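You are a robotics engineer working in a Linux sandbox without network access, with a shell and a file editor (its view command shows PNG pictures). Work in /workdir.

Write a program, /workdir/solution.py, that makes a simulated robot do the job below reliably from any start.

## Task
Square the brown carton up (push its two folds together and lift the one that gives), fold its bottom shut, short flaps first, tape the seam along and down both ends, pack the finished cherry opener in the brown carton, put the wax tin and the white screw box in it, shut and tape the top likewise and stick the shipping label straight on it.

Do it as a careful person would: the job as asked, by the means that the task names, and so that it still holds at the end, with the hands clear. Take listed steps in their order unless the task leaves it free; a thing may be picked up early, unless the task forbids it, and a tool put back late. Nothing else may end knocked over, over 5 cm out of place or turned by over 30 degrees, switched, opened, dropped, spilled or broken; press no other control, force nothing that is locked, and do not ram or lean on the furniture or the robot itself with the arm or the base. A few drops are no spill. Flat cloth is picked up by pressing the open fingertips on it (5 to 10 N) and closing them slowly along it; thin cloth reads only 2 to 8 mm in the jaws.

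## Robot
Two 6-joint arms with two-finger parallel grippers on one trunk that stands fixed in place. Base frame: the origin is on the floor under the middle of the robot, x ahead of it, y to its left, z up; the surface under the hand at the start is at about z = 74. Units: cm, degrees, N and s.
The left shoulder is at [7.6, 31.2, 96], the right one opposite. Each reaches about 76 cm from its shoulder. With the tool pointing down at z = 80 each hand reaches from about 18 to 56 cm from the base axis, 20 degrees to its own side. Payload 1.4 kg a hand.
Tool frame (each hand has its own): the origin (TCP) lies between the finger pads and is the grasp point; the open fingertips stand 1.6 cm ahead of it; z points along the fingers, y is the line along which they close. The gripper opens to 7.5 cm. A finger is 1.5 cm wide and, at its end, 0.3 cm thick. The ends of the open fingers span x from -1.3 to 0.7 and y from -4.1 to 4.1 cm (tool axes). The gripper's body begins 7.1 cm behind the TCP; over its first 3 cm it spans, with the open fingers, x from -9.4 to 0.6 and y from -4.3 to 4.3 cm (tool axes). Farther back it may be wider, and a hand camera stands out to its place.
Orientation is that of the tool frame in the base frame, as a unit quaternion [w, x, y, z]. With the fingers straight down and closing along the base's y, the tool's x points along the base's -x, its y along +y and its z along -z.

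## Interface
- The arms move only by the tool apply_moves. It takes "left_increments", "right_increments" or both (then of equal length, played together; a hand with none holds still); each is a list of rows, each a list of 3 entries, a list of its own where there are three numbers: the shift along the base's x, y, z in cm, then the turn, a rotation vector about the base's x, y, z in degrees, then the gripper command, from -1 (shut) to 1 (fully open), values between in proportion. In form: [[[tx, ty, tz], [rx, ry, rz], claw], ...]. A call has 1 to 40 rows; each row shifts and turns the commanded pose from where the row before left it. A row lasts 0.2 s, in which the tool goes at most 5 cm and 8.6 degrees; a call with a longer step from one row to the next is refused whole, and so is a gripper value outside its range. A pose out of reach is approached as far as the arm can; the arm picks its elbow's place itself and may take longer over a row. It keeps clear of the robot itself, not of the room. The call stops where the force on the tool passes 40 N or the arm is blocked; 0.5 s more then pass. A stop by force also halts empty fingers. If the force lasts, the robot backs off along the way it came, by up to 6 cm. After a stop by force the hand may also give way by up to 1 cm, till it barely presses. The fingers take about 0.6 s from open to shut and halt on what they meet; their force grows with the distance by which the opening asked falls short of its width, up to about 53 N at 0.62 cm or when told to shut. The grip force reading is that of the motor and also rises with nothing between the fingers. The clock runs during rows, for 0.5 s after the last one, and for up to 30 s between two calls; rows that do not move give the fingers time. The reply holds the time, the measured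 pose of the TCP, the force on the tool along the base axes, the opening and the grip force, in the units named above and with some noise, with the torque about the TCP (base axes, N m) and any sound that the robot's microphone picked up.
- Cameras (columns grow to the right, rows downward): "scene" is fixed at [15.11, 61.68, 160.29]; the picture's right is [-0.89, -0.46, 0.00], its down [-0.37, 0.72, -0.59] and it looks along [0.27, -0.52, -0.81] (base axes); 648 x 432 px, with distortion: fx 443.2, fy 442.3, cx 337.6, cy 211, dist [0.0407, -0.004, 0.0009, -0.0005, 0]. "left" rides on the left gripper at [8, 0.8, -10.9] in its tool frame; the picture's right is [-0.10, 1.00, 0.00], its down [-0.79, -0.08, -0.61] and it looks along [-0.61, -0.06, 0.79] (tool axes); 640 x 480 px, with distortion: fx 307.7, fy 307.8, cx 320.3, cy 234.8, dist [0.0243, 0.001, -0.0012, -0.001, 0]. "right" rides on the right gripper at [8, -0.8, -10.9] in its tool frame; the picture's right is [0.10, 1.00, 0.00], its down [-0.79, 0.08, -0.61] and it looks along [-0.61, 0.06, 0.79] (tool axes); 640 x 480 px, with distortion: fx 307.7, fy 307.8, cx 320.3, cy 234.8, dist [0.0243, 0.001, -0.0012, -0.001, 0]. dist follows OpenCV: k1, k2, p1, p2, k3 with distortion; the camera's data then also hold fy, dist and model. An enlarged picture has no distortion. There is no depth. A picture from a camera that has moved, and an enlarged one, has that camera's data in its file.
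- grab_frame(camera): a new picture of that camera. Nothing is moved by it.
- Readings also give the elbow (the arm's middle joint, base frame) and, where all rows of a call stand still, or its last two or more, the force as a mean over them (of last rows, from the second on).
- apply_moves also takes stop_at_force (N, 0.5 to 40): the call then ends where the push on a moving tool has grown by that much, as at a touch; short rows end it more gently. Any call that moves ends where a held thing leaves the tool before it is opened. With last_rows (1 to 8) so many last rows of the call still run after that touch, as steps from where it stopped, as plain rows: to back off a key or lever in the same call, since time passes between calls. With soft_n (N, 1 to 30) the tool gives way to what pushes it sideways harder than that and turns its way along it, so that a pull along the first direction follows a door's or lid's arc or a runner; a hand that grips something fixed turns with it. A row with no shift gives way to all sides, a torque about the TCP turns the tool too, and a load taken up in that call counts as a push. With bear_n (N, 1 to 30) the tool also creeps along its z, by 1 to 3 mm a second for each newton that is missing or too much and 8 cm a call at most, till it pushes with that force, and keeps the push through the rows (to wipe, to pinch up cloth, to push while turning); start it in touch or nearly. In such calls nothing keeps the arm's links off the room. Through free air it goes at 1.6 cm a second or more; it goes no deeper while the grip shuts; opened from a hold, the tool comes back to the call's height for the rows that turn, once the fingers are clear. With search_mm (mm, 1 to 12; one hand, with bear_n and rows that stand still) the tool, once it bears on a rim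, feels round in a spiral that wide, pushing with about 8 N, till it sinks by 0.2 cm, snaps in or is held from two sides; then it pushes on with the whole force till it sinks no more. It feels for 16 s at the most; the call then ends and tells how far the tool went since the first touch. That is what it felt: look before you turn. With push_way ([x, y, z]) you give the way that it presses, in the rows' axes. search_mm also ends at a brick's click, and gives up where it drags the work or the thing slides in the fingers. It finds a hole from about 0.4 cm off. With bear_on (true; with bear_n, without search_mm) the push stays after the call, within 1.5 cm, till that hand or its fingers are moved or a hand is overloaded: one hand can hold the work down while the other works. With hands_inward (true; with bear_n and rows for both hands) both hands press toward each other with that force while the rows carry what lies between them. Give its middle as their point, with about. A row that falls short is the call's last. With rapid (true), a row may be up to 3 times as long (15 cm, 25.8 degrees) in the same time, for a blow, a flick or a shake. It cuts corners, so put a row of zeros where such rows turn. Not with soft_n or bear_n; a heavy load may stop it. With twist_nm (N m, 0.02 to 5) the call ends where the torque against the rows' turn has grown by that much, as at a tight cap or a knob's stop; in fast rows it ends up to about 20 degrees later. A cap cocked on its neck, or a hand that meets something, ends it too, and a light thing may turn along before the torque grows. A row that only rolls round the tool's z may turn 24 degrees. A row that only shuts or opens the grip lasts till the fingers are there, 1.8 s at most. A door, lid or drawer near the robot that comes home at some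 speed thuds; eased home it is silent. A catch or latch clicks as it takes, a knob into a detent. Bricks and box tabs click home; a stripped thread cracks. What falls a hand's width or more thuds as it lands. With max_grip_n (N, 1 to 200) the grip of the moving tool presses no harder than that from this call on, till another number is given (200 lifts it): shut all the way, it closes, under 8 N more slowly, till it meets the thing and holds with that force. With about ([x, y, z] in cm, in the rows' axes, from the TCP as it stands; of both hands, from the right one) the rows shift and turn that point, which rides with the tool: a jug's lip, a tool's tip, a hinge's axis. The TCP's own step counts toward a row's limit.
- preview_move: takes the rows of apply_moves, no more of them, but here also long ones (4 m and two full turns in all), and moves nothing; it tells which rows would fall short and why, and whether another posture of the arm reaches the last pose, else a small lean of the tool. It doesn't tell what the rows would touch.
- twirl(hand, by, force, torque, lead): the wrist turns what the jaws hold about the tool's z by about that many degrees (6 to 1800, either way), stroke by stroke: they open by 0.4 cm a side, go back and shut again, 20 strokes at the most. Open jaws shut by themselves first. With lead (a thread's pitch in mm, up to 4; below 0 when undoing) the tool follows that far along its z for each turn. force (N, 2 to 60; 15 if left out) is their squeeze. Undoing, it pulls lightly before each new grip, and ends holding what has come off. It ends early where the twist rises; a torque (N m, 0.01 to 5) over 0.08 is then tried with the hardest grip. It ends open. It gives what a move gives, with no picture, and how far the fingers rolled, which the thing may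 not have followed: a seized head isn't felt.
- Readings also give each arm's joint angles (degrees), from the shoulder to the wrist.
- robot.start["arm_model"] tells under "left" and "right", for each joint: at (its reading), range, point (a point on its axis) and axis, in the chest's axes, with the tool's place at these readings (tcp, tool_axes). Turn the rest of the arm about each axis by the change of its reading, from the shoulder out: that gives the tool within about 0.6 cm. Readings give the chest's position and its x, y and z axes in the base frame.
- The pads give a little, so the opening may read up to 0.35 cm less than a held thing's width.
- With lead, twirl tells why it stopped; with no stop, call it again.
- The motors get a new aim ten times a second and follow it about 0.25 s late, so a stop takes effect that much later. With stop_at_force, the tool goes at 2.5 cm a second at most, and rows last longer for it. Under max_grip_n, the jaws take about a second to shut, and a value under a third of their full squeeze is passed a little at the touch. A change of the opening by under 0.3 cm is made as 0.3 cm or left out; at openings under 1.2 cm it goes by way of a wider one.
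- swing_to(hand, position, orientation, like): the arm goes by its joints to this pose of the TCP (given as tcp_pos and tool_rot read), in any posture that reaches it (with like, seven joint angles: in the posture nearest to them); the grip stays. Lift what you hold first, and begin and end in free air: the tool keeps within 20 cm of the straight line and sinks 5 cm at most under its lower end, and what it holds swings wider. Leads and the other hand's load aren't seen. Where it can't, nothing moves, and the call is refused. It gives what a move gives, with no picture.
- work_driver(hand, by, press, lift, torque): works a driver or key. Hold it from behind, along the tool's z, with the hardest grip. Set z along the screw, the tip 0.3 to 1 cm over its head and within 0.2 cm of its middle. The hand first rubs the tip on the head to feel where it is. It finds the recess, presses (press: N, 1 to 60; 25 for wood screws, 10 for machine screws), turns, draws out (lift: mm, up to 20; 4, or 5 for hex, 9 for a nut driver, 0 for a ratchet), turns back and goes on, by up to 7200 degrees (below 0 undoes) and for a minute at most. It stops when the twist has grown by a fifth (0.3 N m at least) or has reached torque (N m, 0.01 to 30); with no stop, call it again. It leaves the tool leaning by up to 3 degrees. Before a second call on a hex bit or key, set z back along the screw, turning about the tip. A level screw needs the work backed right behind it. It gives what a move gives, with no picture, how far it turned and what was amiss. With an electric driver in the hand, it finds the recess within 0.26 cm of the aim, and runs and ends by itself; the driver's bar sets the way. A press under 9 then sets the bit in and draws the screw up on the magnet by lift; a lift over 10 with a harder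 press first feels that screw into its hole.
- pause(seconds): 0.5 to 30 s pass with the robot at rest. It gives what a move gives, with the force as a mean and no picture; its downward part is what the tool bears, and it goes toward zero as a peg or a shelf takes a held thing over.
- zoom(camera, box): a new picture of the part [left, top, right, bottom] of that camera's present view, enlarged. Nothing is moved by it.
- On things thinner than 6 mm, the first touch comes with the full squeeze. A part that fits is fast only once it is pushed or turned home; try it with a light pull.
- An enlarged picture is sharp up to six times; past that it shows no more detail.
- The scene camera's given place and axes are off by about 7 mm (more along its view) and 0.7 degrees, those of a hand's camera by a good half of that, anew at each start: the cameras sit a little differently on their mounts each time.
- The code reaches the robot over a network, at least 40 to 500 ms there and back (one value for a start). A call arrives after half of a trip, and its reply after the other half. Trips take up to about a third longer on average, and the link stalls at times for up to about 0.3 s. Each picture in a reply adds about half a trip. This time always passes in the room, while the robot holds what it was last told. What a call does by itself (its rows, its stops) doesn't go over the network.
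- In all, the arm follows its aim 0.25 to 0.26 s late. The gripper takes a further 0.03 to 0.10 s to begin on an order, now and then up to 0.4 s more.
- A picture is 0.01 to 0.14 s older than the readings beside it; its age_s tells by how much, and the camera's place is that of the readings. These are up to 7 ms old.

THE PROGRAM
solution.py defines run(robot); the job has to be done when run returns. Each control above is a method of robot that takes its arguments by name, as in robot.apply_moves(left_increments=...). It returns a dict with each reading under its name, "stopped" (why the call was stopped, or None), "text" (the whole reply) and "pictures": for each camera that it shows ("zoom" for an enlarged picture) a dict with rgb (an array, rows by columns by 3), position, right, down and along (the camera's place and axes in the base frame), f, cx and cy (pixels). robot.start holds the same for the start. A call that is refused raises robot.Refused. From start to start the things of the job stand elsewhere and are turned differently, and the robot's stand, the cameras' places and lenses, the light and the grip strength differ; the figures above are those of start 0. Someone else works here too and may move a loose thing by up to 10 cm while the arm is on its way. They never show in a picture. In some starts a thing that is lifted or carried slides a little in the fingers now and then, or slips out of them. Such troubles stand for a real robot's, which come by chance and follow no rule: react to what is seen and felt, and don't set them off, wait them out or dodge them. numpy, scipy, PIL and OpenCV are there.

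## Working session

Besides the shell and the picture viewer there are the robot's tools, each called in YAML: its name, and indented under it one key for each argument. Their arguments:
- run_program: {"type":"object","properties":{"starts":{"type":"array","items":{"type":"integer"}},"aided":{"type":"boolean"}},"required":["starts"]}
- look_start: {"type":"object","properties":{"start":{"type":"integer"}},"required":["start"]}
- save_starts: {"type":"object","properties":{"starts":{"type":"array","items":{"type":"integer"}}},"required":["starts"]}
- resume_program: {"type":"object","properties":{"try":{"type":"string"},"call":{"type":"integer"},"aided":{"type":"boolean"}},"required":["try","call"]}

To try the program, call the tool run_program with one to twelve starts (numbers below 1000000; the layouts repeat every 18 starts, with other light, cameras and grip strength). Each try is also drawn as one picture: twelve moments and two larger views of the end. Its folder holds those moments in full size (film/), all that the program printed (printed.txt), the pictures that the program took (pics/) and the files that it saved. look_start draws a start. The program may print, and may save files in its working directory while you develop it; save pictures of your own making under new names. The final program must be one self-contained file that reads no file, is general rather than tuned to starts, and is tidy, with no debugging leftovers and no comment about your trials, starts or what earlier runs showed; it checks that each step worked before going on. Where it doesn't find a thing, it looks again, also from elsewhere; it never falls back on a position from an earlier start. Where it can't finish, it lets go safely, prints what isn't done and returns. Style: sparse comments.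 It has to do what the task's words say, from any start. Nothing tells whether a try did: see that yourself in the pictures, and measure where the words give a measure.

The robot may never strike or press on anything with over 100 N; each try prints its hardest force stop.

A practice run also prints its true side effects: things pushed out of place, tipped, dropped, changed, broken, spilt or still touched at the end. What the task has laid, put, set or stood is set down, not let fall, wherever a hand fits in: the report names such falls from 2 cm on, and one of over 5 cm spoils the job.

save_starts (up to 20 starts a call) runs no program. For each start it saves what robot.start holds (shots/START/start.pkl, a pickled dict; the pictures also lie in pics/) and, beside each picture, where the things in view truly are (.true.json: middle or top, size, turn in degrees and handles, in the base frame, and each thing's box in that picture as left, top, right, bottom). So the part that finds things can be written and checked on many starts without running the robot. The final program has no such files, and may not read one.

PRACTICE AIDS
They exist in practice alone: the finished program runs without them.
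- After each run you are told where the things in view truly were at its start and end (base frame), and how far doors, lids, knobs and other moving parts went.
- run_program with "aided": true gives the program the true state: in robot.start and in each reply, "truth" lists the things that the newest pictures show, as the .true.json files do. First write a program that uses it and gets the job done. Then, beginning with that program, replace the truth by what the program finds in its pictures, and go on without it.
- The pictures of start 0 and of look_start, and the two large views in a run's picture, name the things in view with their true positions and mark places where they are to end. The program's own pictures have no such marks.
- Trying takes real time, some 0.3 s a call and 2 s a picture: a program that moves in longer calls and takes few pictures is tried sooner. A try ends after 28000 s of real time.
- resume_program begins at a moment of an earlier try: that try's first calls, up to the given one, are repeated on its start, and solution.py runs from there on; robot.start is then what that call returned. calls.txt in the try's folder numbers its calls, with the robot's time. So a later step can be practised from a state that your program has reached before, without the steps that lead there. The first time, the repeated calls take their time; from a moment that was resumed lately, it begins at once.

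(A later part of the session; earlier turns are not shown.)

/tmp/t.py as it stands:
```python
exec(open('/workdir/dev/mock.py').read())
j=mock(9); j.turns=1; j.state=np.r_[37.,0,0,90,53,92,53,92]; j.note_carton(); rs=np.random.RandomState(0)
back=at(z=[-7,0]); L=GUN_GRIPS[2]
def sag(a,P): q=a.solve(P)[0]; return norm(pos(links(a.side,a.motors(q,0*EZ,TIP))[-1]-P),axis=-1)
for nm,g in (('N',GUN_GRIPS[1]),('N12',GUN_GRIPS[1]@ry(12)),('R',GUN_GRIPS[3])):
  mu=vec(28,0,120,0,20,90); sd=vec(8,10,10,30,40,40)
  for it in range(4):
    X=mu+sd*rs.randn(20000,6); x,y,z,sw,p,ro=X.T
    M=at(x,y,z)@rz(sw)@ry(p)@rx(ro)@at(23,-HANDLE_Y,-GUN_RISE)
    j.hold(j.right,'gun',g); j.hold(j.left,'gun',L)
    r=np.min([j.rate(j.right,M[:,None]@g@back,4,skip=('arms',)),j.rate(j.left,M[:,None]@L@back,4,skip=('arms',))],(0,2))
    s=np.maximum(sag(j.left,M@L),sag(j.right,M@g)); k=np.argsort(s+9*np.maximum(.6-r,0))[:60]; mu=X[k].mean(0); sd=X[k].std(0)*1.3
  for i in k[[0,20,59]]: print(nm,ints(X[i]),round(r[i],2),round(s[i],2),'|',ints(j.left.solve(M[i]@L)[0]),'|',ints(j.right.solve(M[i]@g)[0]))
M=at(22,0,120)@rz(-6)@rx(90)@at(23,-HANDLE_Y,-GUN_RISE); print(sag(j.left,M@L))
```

```bash
cd /workdir && cat dev/lib.py dev/probes.py dev/x.py dev/ed.py dev/build.py dev/pr dev/py; ls dev; cat dev/mock.py dev/t.py dev/both
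```

```text
import glob,pickle,json,sys,time,os
for _f in sorted(glob.glob('/workdir/src/[0-9]*.py')): exec(compile(open(_f).read(),_f,'exec'))
np.set_printoptions(precision=2,suppress=True,linewidth=200)
def load(f):
    c=json.load(open(f[:-4]+'.json')); c['rgb']=cv2.imread(f)[...,::-1]; return c
def draw(v,solids,im=None,col=(255,0,255)):
    im=v.rgb.copy() if im is None else im
    cs,_=cv2.findContours(v.paint(solids).astype(np.uint8),cv2.RETR_LIST,cv2.CHAIN_APPROX_NONE); cv2.drawContours(im,cs,-1,col,1); return im
def mont(ims,cols=3,w=640,f='/workdir/dev/m.png',h=None):
    ims=[cv2.resize(i,(w,h or w*3//4),interpolation=cv2.INTER_AREA) for i in ims]
    while len(ims)%cols: ims.append(ims[0]*0)
    cv2.imwrite(f,np.vstack([np.hstack(ims[i:i+cols]) for i in range(0,len(ims),cols)])[...,::-1])
def layout(k):
    T={}
    for s in (k,k+18):
        for f in glob.glob(f'/workdir/shots/{s}/pics/*.true.json'):
            for t in json.load(open(f))['things']: T.setdefault(t['name'],t)
    if os.path.exists(f'/workdir/dev/truth{k}.json'):
        for n,t in json.load(open(f'/workdir/dev/truth{k}.json')).items(): T.setdefault(n,t)
    return T
def hooks():
    for f in ('hooks.py','probes.py'):
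        if os.path.exists('/workdir/dev/'+f): exec(compile(open('/workdir/dev/'+f).read(),f,'exec'),globals())
def records(d):
    R=[]; f=open(d+'/rec.pkl','rb')
    while True:
        try: c,n,r=pickle.load(f)
        except Exception: break
        if n=='sent': R[-1][2]['sent']=r
        else: R.append((c,n,r))
    files=sorted(glob.glob(d+'/pics/*.png'),key=lambda f:int(os.path.basename(f).split('_')[0])); P=[p for c,n,r in R[1:] for p in r['pictures'].values()]
    for p,f in zip(P,files[len(files)-len(P):]): p['file']=f
    return R
class Replay:
    Refused=KeyError
    def __init__(s,d,call=0): R=records(d); s.start=R[0][2]; s.R=[r for r in R[1:] if r[0]>call]; s.last=s.start
    def apply_moves(s,**k):
        if not s.R: raise SystemExit
        if s.R[0][1] in('apply_moves','pause','swing_to'): s.last=s.R.pop(0)[2]; return s.last
        return dict(s.last,stopped=None)
    pause=swing_to=apply_moves
    def grab_frame(s,camera,**k):
        while s.R and s.R[0][1] in('apply_moves','pause','swing_to'): DEV.job.take(dict(s.apply_moves(),stopped=None))
        if not s.R: raise SystemExit
        c,n,r=s.R.pop(0); DEV.calls=c-1
        return dict(r,pictures={n:dict(p,rgb=cv2.imread(p['file'])[...,::-1]) for n,p in r['pictures'].items()})
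def rundir(r,s): return f'/workdir/runs/{int(r):03d}_start{s}'
def restore(r,s,k):
    k,c,data=pickle.load(open(rundir(r,s)+f'/step{int(k):02d}.pkl','rb')); DEV.offline=True; DEV.calls=c; DEV.truth={}
    for cc,n,rep in records(rundir(r,s)):
        if cc<=c and rep.get('pictures'): DEV.truth.update({t['name']:dict(t,call=cc) for t in rep.get('truth') or []})
    DEV.job=thaw(data,Proxy(Replay(rundir(r,s),c))); return DEV.job
hooks()
def crop(v,solids,pad=1.25,out=400,over=None):
    uv=v.project(corners(solids)); c=(uv.min(0)+uv.max(0))/2; k=min(8,out/((uv.max(0)-uv.min(0))*(1,4/3)).max()/pad)
    import copy; w=copy.copy(v); o=vec(out/2,out*3/8)-c*k
    w.rgb=cv2.warpAffine(v.rgb,np.array([[k,0,o[0]],[0,k,o[1]]]),(out,out*3//4)); w.f=v.f*k; w.mid=v.mid*k+o; w.rim=w.rgb[...,0]>0; im=None
    for s,col in zip([solids] if over is None else over,[(255,0,255),(0,255,0),(255,0,0),(0,255,255)]*9): im=draw(w,s,im,col)
    return w.rgb if im is None else im
def visible(v,solids): return (sample(v.hidden,v.project(corners(solids)),1.)==0).mean()
def cal(s): return thaw(open(f'/tmp/cal{s}.pkl','rb').read(),None)
STARTS=(0,1,2,3,4,5,7,10,11,13,15,16)
def gather(r,s,k,upto=9999):
    """replay a step and keep every view, with copies of the job's state at that time"""
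    import copy
    global say
    j=restore(r,s,k); V={}; old=Job.snap; keep=say; say=lambda *a: None
    def snap(s,a):
        v=old(s,a); V[DEV.calls]=v; v.place=dict(s.place); v.state=None if s.state is None else s.state.copy(); v.turns=s.turns; v.loads=[(a.pose,a.load) for a in s.arms]; v.truth=dict(DEV.truth)
        if DEV.calls>=upto: raise SystemExit
        return v
    Job.snap=snap
    try: j.work(k)
    except SystemExit: pass
    Job.snap=old; say=keep; return j,V
def rectify(v,T,xs,ys,k=20,step=2):
    X,Y=np.meshgrid(np.arange(*xs,1/k),np.arange(ys[1],ys[0],-1/k)); im=sample(v.rgb,v.project(apply(T,vec(X,Y,0)))).astype(np.uint8).copy()
    for x in range(xs[0],xs[1],step):
        for y in range(ys[0],ys[1],step): cv2.circle(im,((x-xs[0])*k,(ys[1]-y)*k),2 if x%10==0 and y%10==0 else 1,(255,255,0) if x*y==0 else (255,0,0),-1)
    return im
def show(im): cv2.imwrite('/workdir/dev/m.png',im[...,::-1])
def view_at(j,r,s,call):
    """the view taken at a call, with the job's arms set as they stood"""
    for c,n,rep in records(rundir(r,s)):
        if c>call: break
        if rep.get('pictures') and rep.get('truth'): DEV.truth.update({t['name']:dict(t,call=c) for t in rep['truth']})
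        if 'sent' in rep:
            for a,S in zip(j.arms,rep['sent']): a.sent=None if rep['stopped'] else S; a.read(rep); a.relax()
        last=rep
    DEV.calls=call
    if not last.get('pictures'): return
    n,p=next(iter(last['pictures'].items()))
    class R:
        def grab_frame(s,camera): return dict(pictures={n:dict(p,rgb=cv2.imread(p['file'])[...,::-1])})
    keep=j.robot; j.robot=R(); v=Eyes.snap(j,getattr(j,n)); j.robot=keep; return v
def shots(r,s,a=0,b=9999): return [(c,next(iter(rep['pictures']))[0]) for c,n,rep in records(rundir(r,s))[1:] if a<=c<=b and rep['pictures'] and 'scene' not in rep['pictures']]
def tr(n):
    t=DEV.truth.get(n); return t if t and t.get('call',0)>=DEV.calls-4 else None
def true_carton(job):
    c=tr('brown carton')
    if not c: return None
    now=lambda n:(tr('brown carton '+n) or {}).get('now',np.nan)
    f=tr('brown carton front top flap'); g=tr('brown carton front bottom flap')
    ax=-vec(*f['axis']) if f else vec(*g['axis']) if g else None
    y=np.degrees(np.arctan2(-ax[0],ax[1])) if ax is not None else c['yaw']+90
    sh=np.nanmean([now('left wall'),now('right wall'),180-now('back wall')]) if any(tr('brown carton '+w+' wall') for w in('left','right','back')) else 90
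    P=getattr(job,'G',HERE)@at(*c['centre'])@rz(y)@at(job.turns*8.38,-8.2*sincos(sh)[1])
    return np.r_[pos(P)[:2],yaw(P),sh,[now(f'{w} {"top" if job.sealed else "bottom"} flap') for w in('front','left','back','right')]],c['tilt'],c['centre'][2]
def wrap(cls,name):
    def deco(f):
        old=getattr(cls,name); setattr(cls,name,lambda s,*a,**k: f(lambda: old(s,*a,**k),s,*a,**k))
    return deco
def ints(a): return ' '.join('?' if x!=x else str(int(round(x))) for x in a)
@wrap(Job,'look_round')
def _(go,s):
    go(); c=DEV.truth.get('brown carton')
    if c: s.G=on_table(s.state)@inv(on_table((*c['centre'][:2],c['yaw']+90))@at(y=-8.2))
    say('found',s.state[:3],*[f'{n[:3]} {thing_error(s,n)}' for n in s.place if n!='table'])
TRUE={'leaflet':('leaflet',rz(90)@at(-9.65)),'gun':('blue tape gun',at(14.1,-5.1)),'opener':('finished cherry opener',rz(180)),'tin':('wax tin',HERE),'label':('shipping label',rz(90)),'box':('white screw box',HERE)}
def thing_error(s,n):
    t=DEV.truth.get(TRUE[n][0])
    if not t or not hasattr(s,'G'): return ints((*pos(s.place[n])[:2],yaw(s.place[n])))
    e=inv(s.G@on_table((*t['centre'][:2],t['yaw']))@TRUE[n][1])@s.place[n]
    return f'{e[0,3]:.1f},{e[1,3]:.1f},{0 if n=="tin" else (yaw(e)+90)%180-90:.0f}'
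DEV.fits=[]
@wrap(Job,'fit_carton')
def _(go,s,*a,**k): r=go(); DEV.fits.append(r); return r
@wrap(Job,'see_carton')
def _(go,s,*a,**k):
    DEV.fits.clear(); was=s.state.copy()
    try: return go()
    finally:
        t=true_carton(s)
        if DEV.fits: say(f' #{DEV.calls} see k{s.turns}',s.state[:3],ints(s.state[3:]),'d',(s.state-was)[:3],f'm{max(f[1] for f in DEV.fits):.2f}/{len(DEV.fits)}',*(('| e',(s.state-t[0])[:3],ints(t[0][3:]),'tilt',t[1]) if t else ()))
@wrap(Job,'confirm_carton')
def _(go,s):
    DEV.fits.clear()
    try: go()
    finally:
        for x,m in DEV.fits[-1:]:
            if m<.6 or norm((x-s.state)[:2])>.7: say(f' #{DEV.calls} confirm',(x-s.state)[:4],m)
def tracing(names,n=8,extra=None):
    old=Motion.send
    def send(s,commands,*lead,**o):
        if not any(f.name in names for f in traceback.extract_stack()) or sys._getframe(1).f_code.co_name=='travel': return old(s,commands,*lead,**o)
        for i in range(0,len(next(iter(commands.values()))),n):
            old(s,{a:P[i:i+n] for a,P in commands.items()},*lead,**o); s.robot.grab_frame(camera='scene'); t=true_carton(s)
            say(f'  #{DEV.calls}',*[x for a in commands for x in (a.name[0],apply(a.pose,a.point),ints(a.felt()))],'|',*((t[0][:3],ints(t[0][3:]),t[1]) if t else ()),extra(s) if extra else '')
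    Motion.send=send
@wrap(Job,'back_off')
def _(go,s,e):
    say(f' #{DEV.calls} !!',e,'<'.join(x.name for x in traceback.extract_tb(e.__traceback__)[:0:-1] if x.name not in('_','<lambda>','take','send'))); go()
def true_gun(s,arm):
    """true roller centre and the error of the believed one, in the mouth frame"""
    g=tr('blue tape gun')
    if not g or not arm.load or arm.load.name!='gun': return ''
    G=arm.pose@arm.load.pose; c=apply(s.G,vec(*g['centre'])); d=unit(c-apply(s.G,vec(*g['handles'][0])))
    R=turn(np.degrees(np.cross(along(G,unit(vec(9.34,1.7,0))),d)))@G
    t=apply(inv(s.mouth),c+along(R,vec(14.1,-5.1,0))); return f'roller {t} e {apply(inv(s.mouth)@G,GUN_RISE*EZ)-t}'
@wrap(Job,'see_load')
def _(go,s,arm,v):
    was=arm.load.pose; go(); d=arm.load.pose@inv(was); say(f' #{DEV.calls} load {arm.name[0]}',pos(d),rotvec(d),f'm{DEV.match:.2f}',true_gun(s,arm))
def fit(*a,old=fit,**k):
    r=old(*a,**k); DEV.match=r[1]; return r
DEV.rolls=False
@wrap(Job,'rips')
def _(go,s,*w):
    r=go(); a=w[0][0]; DEV.ripped+='R' if r else '.'
    if DEV.rolls: s.robot.grab_frame(camera='scene'); say(f'  #{DEV.calls}',r,'goal',apply(inv(s.mouth)@a.goal,a.point),true_gun(s,a),ints(a.felt()))
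    return r
@wrap(Job,'lay_strip')
def _(go,s,a):
    DEV.ripped=''
    try: go()
    finally: say(f' #{DEV.calls} strip',a.name,DEV.ripped)
@wrap(Job,'see_tape')
def _(go,s): go(); say(f' #{DEV.calls} tape',*[''.join('_' if b else 'T' for b in v) for v in s.bare.values()])
@wrap(Job,'locate')
def _(go,s,n,v,*a):
    r=go()
    if len(v)<5: say(f' #{DEV.calls} locate',n,r and thing_error(s,n))
    return r
def once(n=0):
    left=[n]
    @wrap(Job,'back_off')
    def _(go,s,e):
        go(); left[0]-=1
        if left[0]<0: raise SystemExit

def inside(s,n):
    s.robot.grab_frame(camera='scene'); t=DEV.truth.get(TRUE[n][0])
    return (f"{apply(inv(on_table(s.state))@s.G,vec(*t['centre']))} yaw {t['yaw']-s.state[2]:.0f} tilt {t['tilt']} age {DEV.calls-t['call']}" if t and hasattr(s,'G') else '')
@wrap(Job,'pick')
def _(go,s,a,n,*r):
    g=go(); say(f' #{DEV.calls} picked {n} {a.name[0]} t{np.degrees(np.arccos(-g[2,2])):.0f} y{yaw(g):.0f} w{a.opening}',ints(a.felt()),pos(a.pose-a.goal)); return g
@wrap(Job,'pack')
def _(go,s,n): go(); say(f' #{DEV.calls} packed',pos(s.packed[n]),round(yaw(s.packed[n])),inside(s,n) if DEV.truth else '')

@wrap(Job,'see_label')
def _(go,s):
    r=go(); t=tr('shipping label'); c=DEV.truth.get('brown carton'); say(f' #{DEV.calls} label',r,f'm{DEV.match:.2f}',*((apply(inv(s.mouth)@s.G,vec(*t['centre'])),t['yaw']-c['yaw']-90,t['tilt']) if t else ())); return r
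once(5)
import glob
def F(k): return glob.glob(f'/workdir/src/{k}_*.py')[0] if isinstance(k,int) else '/workdir/dev/'+k
def sub(k,a,b,all=False):
    s=open(F(k)).read(); assert s.count(a)==1 or (all and a in s),(k,s.count(a),a); open(F(k),'w').write(s.replace(a,b))
def redef(k,name,text):
    """replace a def (method or function) by name"""
    import re
    s=open(F(k)).read(); m=re.search(r'^( *)def '+name+r'\(.*\n(?:(?:\1 +.*)?\n)*',s,re.M); assert m,name
    old=m.group(0); tail=old[len(old.rstrip('\n')):]
    open(F(k),'w').write(s[:m.start()]+(text.strip('\n')+tail if text else '')+s[m.end():])
"""build.py [final] [extra.py ...] [from=RUN:START:STEP] [stop=K] [v]"""
import sys,glob,pickle,base64,zlib,os
src=''.join(open(f).read() for f in sorted(glob.glob('/workdir/src/[0-9]*.py')))
A=sys.argv[1:]
if 'final' not in A:
    src="import os; os.environ['OPENBLAS_NUM_THREADS']='1'; "+src+open('/workdir/dev/hooks.py').read()
    if os.path.exists('/workdir/dev/probes.py'): src+=open('/workdir/dev/probes.py').read()
    for a in A:
        if a.endswith('.py'): src+=open('/workdir/dev/'+a).read()
        if a=='v': src+='DEV.verbose=True\n'
        if a.startswith('stop='): src+=f'DEV.stop={a[5:]}\n'
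        if a.startswith('from='):
            r,s,k=a[5:].split(':'); d=f'{int(r):03d}_start{s}'; st=pickle.load(open(f'/workdir/runs/{d}/step{int(k):02d}.pkl','rb'))
            src+=f'DEV.resume=pickle.loads(zlib.decompress(base64.b64decode({base64.b64encode(zlib.compress(pickle.dumps(st)))!r})))\n'; print('resume',d,'call',st[1])
compile(src,'s','exec'); open('/workdir/solution.py','w').write(src); print(len(src.splitlines()),'lines')
import subprocess
r=subprocess.run(['/workdir/dev/py','-c','''
import runpy,ast,builtins
G=runpy.run_path("/workdir/solution.py"); T=ast.parse(open("/workdir/solution.py").read())
N=list(ast.walk(T))
known=set(G)|set(dir(builtins))|{n.id for n in N if isinstance(n,ast.Name) and not isinstance(n.ctx,ast.Load)}|{n.arg for n in N if isinstance(n,ast.arg)}|{getattr(n,"name",0) for n in N}
bad={n.id for n in N if isinstance(n,ast.Name)}-known
A={n.attr for n in N if isinstance(n,ast.Attribute) and isinstance(n.ctx,ast.Store)}|set(dir(G["Job"]))|set(dir(G["Arm"]))|set(dir(G["View"]))
bad|={n.attr for n in N if isinstance(n,ast.Attribute) and getattr(n.value,"id",0) in("self","arm")}-A
if bad: print("UNDEFINED",bad)
'''],capture_output=True,text=True); print((r.stdout+r.stderr)[-600:],end='')
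#!/bin/bash
# pr [run] [grep pattern] : printed output of the newest (or given) run
cd /workdir/runs; r=${1:-$(ls | tail -1 | cut -c1-3)}; [ "$r" = "-" ] && r=$(ls | tail -1 | cut -c1-3)
for d in $(ls -d $(printf %03d $((10#$r)))_* | sort -V); do echo "--- $d"; grep -v '^\s*$' $d/printed.txt | grep -E -- "${2:-.}" | tail -${3:-400} | cut -c1-220; done
#!/bin/bash
PYTHONPATH=$PYTHONPATH:/workdir/dev OMP_NUM_THREADS=1 OPENBLAS_NUM_THREADS=1 exec python3 "$@"
both
build.py
c1.py
c2.py
c3.py
c4.py
cases.py
ckpt.py
coll.py
com.py
cs.py
d1.py
dbg.py
dry.py
ed.py
fm.py
gunh.py
harvest.py
hooks.py
kin.py
last.sh
lay.py
lib.py
m.png
mk.py
mock.py
mont.py
mot.py
mv.py
ov.py
pr
probes.py
py
rep.py
scenes0.png
scenes1.png
t.py
t2.py
tips.py
truth0.json
truth1.json
truth10.json
truth11.json
truth13.json
truth15.json
truth16.json
truth2.json
truth3.json
truth4.json
truth5.json
truth7.json
tx.py
vdbg.py
vis.py
x.py
x2.py
exec(open('/workdir/dev/lib.py').read())
DEV.offline=True; say=lambda *a: None
class Mock:
    def __init__(s):
        s.P={n:links(k,vec(5+5*k,-25,95,55,0,0))[-1] for n,k in(('left',1),('right',-1))}; s.w={'left':7.5,'right':7.5}; s.rows=s.thick=0; s.job=None; s.start=s.rep(); s.worst=(9,)
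    def rep(s):
        r=dict(stopped=None,text='',pictures={})
        for n,P in s.P.items():
            q=Rotation.from_matrix(P[:3,:3]).as_quat(); r[n+'_tool_rot']=[q[3],*q[:3]]; r[n+'_tcp_pos']=pos(P); r[n+'_opening']=s.w[n]
            r['pictures'][n]=dict(f=307,cx=4,cy=3,rgb=np.zeros((6,8,3),np.uint8),position=apply(P,vec(8,0,-10.9)),right=along(P,EY),along=along(P,vec(-.61,0,.79)))
        return r
    def apply_moves(s,**k):
        for a in s.job.arms:
            s.P[a.name]=a.goal; s.w[a.name]=max(a.width,HEFTS[a.load.name].widths[0] if a.load else s.thick)
        s.rows+=max(len(v) for n,v in k.items() if 'incr' in n)+3; return dict(s.rep(),sent=[a.goal for a in s.job.arms],heard='rip')
    def pause(s,**k): return s.rep()
def world(k):
    T=layout(k); W={}
    def F(n): return on_table((*T[n]['centre'][:2],T[n]['yaw']))
    g=F('blue tape gun')
    W['table']=g@rz(-10)@at(11.1,36.85); W['gun']=g@at(14.1,-5.1)
    W['leaflet']=F('leaflet')@rz(90)@at(-9.65) if 'leaflet' in T else g@rz(-10)@at(23,36)
    W['opener']=F('finished cherry opener')@rz(180); W['tin']=F('wax tin'); W['label']=F('shipping label')@rz(90); W['box']=F('white screw box')
    c=T['brown carton']; return W,vec(*apply(on_table((*c['centre'][:2],c['yaw']+90)),-8.2*EY)[:2],c['yaw']+90)
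LOG=[]
def mock(k):
    r=Mock(); j=r.job=DEV.job=Job(r); W,c=world(k)
    for n,P in W.items(): j.note(n,P)
    j.room['top']=[TABLE_TOP]; j.room['feeder']=placed(W['label'],[FEEDER]); j.state=np.r_[c,FLAT,0,0,0,0]; j.note_carton(); j.home=W['gun']
    return j
Job.snap=lambda s,a: None
Job.fit_carton=lambda s,v,state,turns,*a,**k: (state.copy(),1)
Job.locate=lambda s,*a,**k: True
Job.see_load=lambda s,*a: None
Job.see_label=lambda s: True
Mock.Refused=KeyError
def _grasp(s,arm,name,old=Job.grasp):
    s.robot.thick=HEFTS[name].widths[0]; old(s,arm,name); s.robot.thick=0
Job.grasp=_grasp
def shown(v,c,p): return np.zeros(p.shape[:-1])+(np.arange(len(p))<2)[:,None],np.ones(p.shape[:-1])
@wrap(Job,'hand_over')
def _(go,s,g,*a):
    go(); t=s.other(g); r=s.rate(t,t.goal[None],skip=('arms',))[0]
    if r<WARN or os.environ.get('HO'): LOG.append(f'ho{r:.1f} {ints(t.q)}')
@wrap(Job,'carry')
def _(go,s,spot,turns):
    r,ways=s.plan_carry(s.state[:3],spot,turns)
    if r<WARN: LOG.append(f'carry{r:.1f}'+''.join(why(s,a,P,push=F,skip=('carton','arms'),width=OPEN) for a,P,F in ways))
    go()
def choose(s,arm,ways,cost=0,**how):
    r,k=s.best(arm,ways,cost,**how); name=sys._getframe(1).f_code.co_name
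    if r<WARN: LOG.append(f'{name}:{arm.name[0]}{r:.1f}'+why(s,arm,ways[k],**how))
    return k
def why(s,arm,P,skip=(),room=2.5,push=0*EZ,point=TIP,**how):
    P=P.reshape(-1,4,4); q,m=arm.solve(P,push,point); c={n:s.clearance(arm,q,skip=[x for x in list(s.room)+['arms'] if x!=n],**how)/room for n in ['self']+list(s.room)+['arms'] if n not in skip}; c['joint']=m/12
    n=min(c,key=lambda n:c[n].min()); i=c[n].argmin(); return f'({n}@{i}'+(f' q{np.minimum(q[i]-JOINT_LOW,JOINT_HIGH-q[i]).argmin()+1}' if n=='joint' else '')+')'
Motion.choose=choose; WARN=.5
_move=Motion.move
def move(s,*ways,**o):
    name=sys._getframe(1).f_code.co_name
    for a,P,F,p in ways:
        how=dict(skip=['carton','arms']+SKIP+(list(HEFTS) if name in('pick','grip','put') else []),touch=list(s.room),room=1.5,push=F,point=p); r=s.rate(a,P,**how).min()
        if r<WARN-.4: LOG.append(f'{name}>{a.name[0]}{r:.1f}'+why(s,a,P,**how))
    _move(s,*ways,**o)
Motion.move=move; SKIP=[]
def trial(f,ks=range(18)):
    for k in ks:
        j=mock(k); LOG.clear(); t=time.time()
        try: f(j)
        except Trouble as e: LOG.append(f'!! {e} '+'<'.join(x.name for x in traceback.extract_tb(e.__traceback__)[:1:-1]))
        print(k,' '.join(dict.fromkeys(map(str,LOG))),f'| {j.robot.rows*.2:.0f}s cpu{time.time()-t:.0f}',flush=True)
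KS=[int(a) for a in sys.argv[1:]] or range(18)
exec(open('/workdir/dev/mock.py').read())
def inside_(s,n):
    if not getattr(s,'dropped',None)==n: return False
    P=inv(on_table(s.state))@s.place[n]; s.packed[n]=at(z=FLOOR)@rz(90*np.sign(yaw(s.place[n]))) if n=='opener' else at(*pos(P)[:2],FLOOR+1.9); s.note_carton(); return True
Job.see_inside=inside_
@wrap(Job,'lower_in')
def _(go,s,a,n): go(); s.dropped=n
@wrap(Job,'see_tape')
def _(go,s):
    go()
    for a in s.arms: s.bare[a.name][:]=s.state[4]<75
def f(j):
    for a in j.arms: a.base=at(-.7); a.idle=True
    for k,(n,step) in enumerate(j.steps()):
        if k: step(); LOG.append(f'[{k}:{ints(j.state[:2])}]' if k in(1,2,4,5,6,7,12) else '')
WARN=.2;trial(f,KS)
#!/bin/bash
cd /workdir; dev/py $1 0 1 2 3 4 5 6 7 8 > /tmp/o1 2>&1 & dev/py $1 9 10 11 12 13 14 15 16 17 > /tmp/o2 2>&1; wait; cat /tmp/o1 /tmp/o2
```

```bash
cd /workdir && cat dev/hooks.py dev/harvest.py dev/fm.py dev/tx.py; ls runs | tail -8; df -h /workdir /tmp | cat
```

```text
# ======================= development hooks =======================
import pickle, io, time, base64, zlib, traceback, sys, os
cv2.setNumThreads(1)
np.set_printoptions(precision=1,suppress=True,linewidth=250)
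class DEV: calls=0; resume=None; truth={}; job=None; log=None; t=0; stop=None; verbose=False; offline=False; start=None; t0=time.process_time()
def say(*a): print(' '.join(' '.join(str(round(float(x),2)) if isinstance(x,(float,np.floating)) else str(x) for x in a).split()).replace('[ ','['),flush=True)
def freeze(job):
    G=globals()
    class P(pickle.Pickler):
        def persistent_id(s,o):
            if o is job.robot: return 'robot'
            n=getattr(o,'__name__',None) if callable(o) else None
            if n and G.get(n) is o: return n
    f=io.BytesIO(); P(f).dump(job); return f.getvalue()
def thaw(data,robot):
    class U(pickle.Unpickler):
        def persistent_load(s,n): return robot if n=='robot' else globals()[n]
    job=U(io.BytesIO(data)).load(); keep=Eyes.__init__; Eyes.__init__=lambda s,r: None
    job.__dict__={**Job(robot).__dict__,**job.__dict__}; Eyes.__init__=keep; return job
class Proxy:
    def __init__(s,robot): s.r=robot; s.start=robot.start; s.Refused=robot.Refused; s.note('start',{},robot.start)
    def note(s,name,kw,rep):
        DEV.t=rep.get('t',DEV.t)
        if rep.get('truth') and rep.get('pictures'): DEV.truth.update({t['name']:dict(t,call=DEV.calls) for t in rep['truth']})
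        if DEV.offline: return
        if DEV.log is None: DEV.log=open('rec.pkl','wb')
        r=dict(rep); r['pictures']={n:{k:v for k,v in p.items() if k!='rgb' or name=='start'} for n,p in (rep.get('pictures') or {}).items()}
        pickle.dump((DEV.calls,name,r),DEV.log); DEV.log.flush()
    def __getattr__(s,name):
        f=getattr(s.r,name)
        def g(**kw):
            rep=f(**kw); DEV.calls+=1; s.note(name,kw,rep); return rep
        return g
_take=Motion.take
def take(self,reply):
    if 'sent' in reply:
        for a,s in zip(self.arms,reply['sent']): a.sent=s
    if not DEV.offline: pickle.dump((DEV.calls,'sent',[a.sent for a in self.arms]),DEV.log)
    h=reply.get('heard')
    if reply['stopped'] or (h and str(h)!='rip') or 'out of reach' in reply['text']:
        say(f'#{DEV.calls}',(reply['stopped'] or '')[:70],h or '','REACH' if 'out of reach' in reply['text'] else '','<'.join(f'{f.name}' for f in traceback.extract_stack()[-3:-7:-1]))
    _take(self,reply)
    if DEV.verbose: say(f'#{DEV.calls}',*[x for a in self.arms for x in (a.name[0],apply(a.pose,a.point),'e',apply(a.pose,a.point)-apply(a.goal,a.point),'F',a.felt().round(0),a.opening)],h or '')
Motion.take=take
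_attempt=Job.attempt
def checkpoint(self,k):
    if not DEV.offline: pickle.dump((k,DEV.calls,freeze(self)),open(f'step{k:02d}.pkl','wb'))
def attempt(self,k,step):
    checkpoint(self,k)
    if DEV.stop is not None and k>=DEV.stop: say('halt at',k,f'#{DEV.calls} t{DEV.t:.0f} cpu{time.process_time()-DEV.t0:.0f}'); raise SystemExit
    say(f'== {k} {self.steps()[k][0]} #{DEV.calls} t{DEV.t:.0f} cpu{time.process_time()-DEV.t0:.0f}')
    _attempt(self,k,step)
    if k==len(self.steps())-1: checkpoint(self,k+1); say(f'== end #{DEV.calls} t{DEV.t:.0f} cpu{time.process_time()-DEV.t0:.0f}')
Job.attempt=attempt
def run(robot):
    try:
        if DEV.resume:
            k,DEV.calls,data=DEV.resume; DEV.job=job=thaw(data,Proxy(robot))
        else: k=0; DEV.job=job=Job(Proxy(robot))
        if DEV.start: k=DEV.start(job,k)
        if k is not None: job.work(k)
    except SystemExit: pass
    except Exception: print(traceback.format_exc()[-1500:])
    if not DEV.offline: print(' '*2500)
"""harvest.py RUN START : replays a run and saves every see_carton / confirm call as a case in /tmp/cases"""
exec(open('/workdir/dev/lib.py').read())
r,s=map(int,sys.argv[1:3]); os.makedirs('/tmp/cases',exist_ok=True); say=lambda *a: None; V=[]
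@wrap(Job,'snap')
def _(go,j,a): V.append(go()); V[-1].call=DEV.calls; return V[-1]
def save(kind,j,data,views,doubts):
    if views: pickle.dump(dict(job=data,views=[dict(v.__dict__,arm=v.arm.name) for v in views],doubts=doubts,truth=true_carton(thaw(data,None)),arms=[(a.raw,a.opening) for a in j.arms]),open(f'/tmp/cases/{kind}_{r}_{s}_{views[-1].call:03d}.pkl','wb'))
@wrap(Job,'see_carton')
def _(go,j,*doubts,glances=()):
    V.clear(); data=freeze(j)
    try: return go()
    finally: save('see',j,data,list(glances)+V[:2],doubts)
@wrap(Job,'confirm_carton')
def _(go,j):
    V.clear(); data=freeze(j)
    try: return go()
    finally: save('con',j,data,V[:2],())
for k in range(1,14):
    if os.path.exists(rundir(r,s)+f'/step{k:02d}.pkl'):
        j=restore(r,s,k); DEV.stop=k+1
        try: j.work(k)
        except SystemExit: pass
"""fm.py run start items...: film frames (f3), or pictures by call number (197)"""
exec(open('/workdir/dev/lib.py').read())
d=rundir(*sys.argv[1:3]); F=sorted(glob.glob(d+'/film/*')); P={c:p['file'] for c,n,r in records(d)[1:] for p in r['pictures'].values()}
fs=[F[int(a[1:])] if a[0]=='f' else P[min(P,key=lambda c:abs(c-int(a)))] for a in sys.argv[3:]]
mont([cv2.imread(f)[...,::-1] for f in fs],min(len(fs),2 if len(fs)==4 else 3),int(os.environ.get('W',480 if len(fs)<3 else 400)))
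"""tx.py run start from to: replies"""
exec(open('/workdir/dev/lib.py').read())
np.set_printoptions(precision=1)
r,s,a,b=sys.argv[1:5]
for c,n,rep in records(rundir(r,s)):
    if int(a)<=c<=int(b) and n!='grab_frame':
        print(c,n[:5],f"t{rep['t']:.0f}",*[f"{h[0]} {np.array(rep[h+'_tcp_pos'])} q {ints(rep[h+'_joint angles'])} lag {ints(joints(k,S)[0]-joints(k,at(*rep[h+'_tcp_pos'])@turn(np.degrees(Rotation.from_quat(np.roll(rep[h+'_tool_rot'],-1)).as_rotvec())))[0])} F {ints(rep[h+'_force'])} o{rep[h+'_opening']} g{rep[h+'_grip_force']:.0f} |" for h,k,S in zip(('left','right'),(1,-1),rep.get('sent',[HERE]*2)) if len(sys.argv)<6 or h[0]==sys.argv[5]],rep['stopped'] or '',rep.get('heard',''))
082_start0
082_start1
082_start5
082_start7
083_start0
083_start1
083_start5
083_start7
Filesystem      Size  Used Avail Use% Mounted on
/dev/vda        252G  4.6G   77G   6% /
/dev/vda        252G  4.6G   77G   6% /
```

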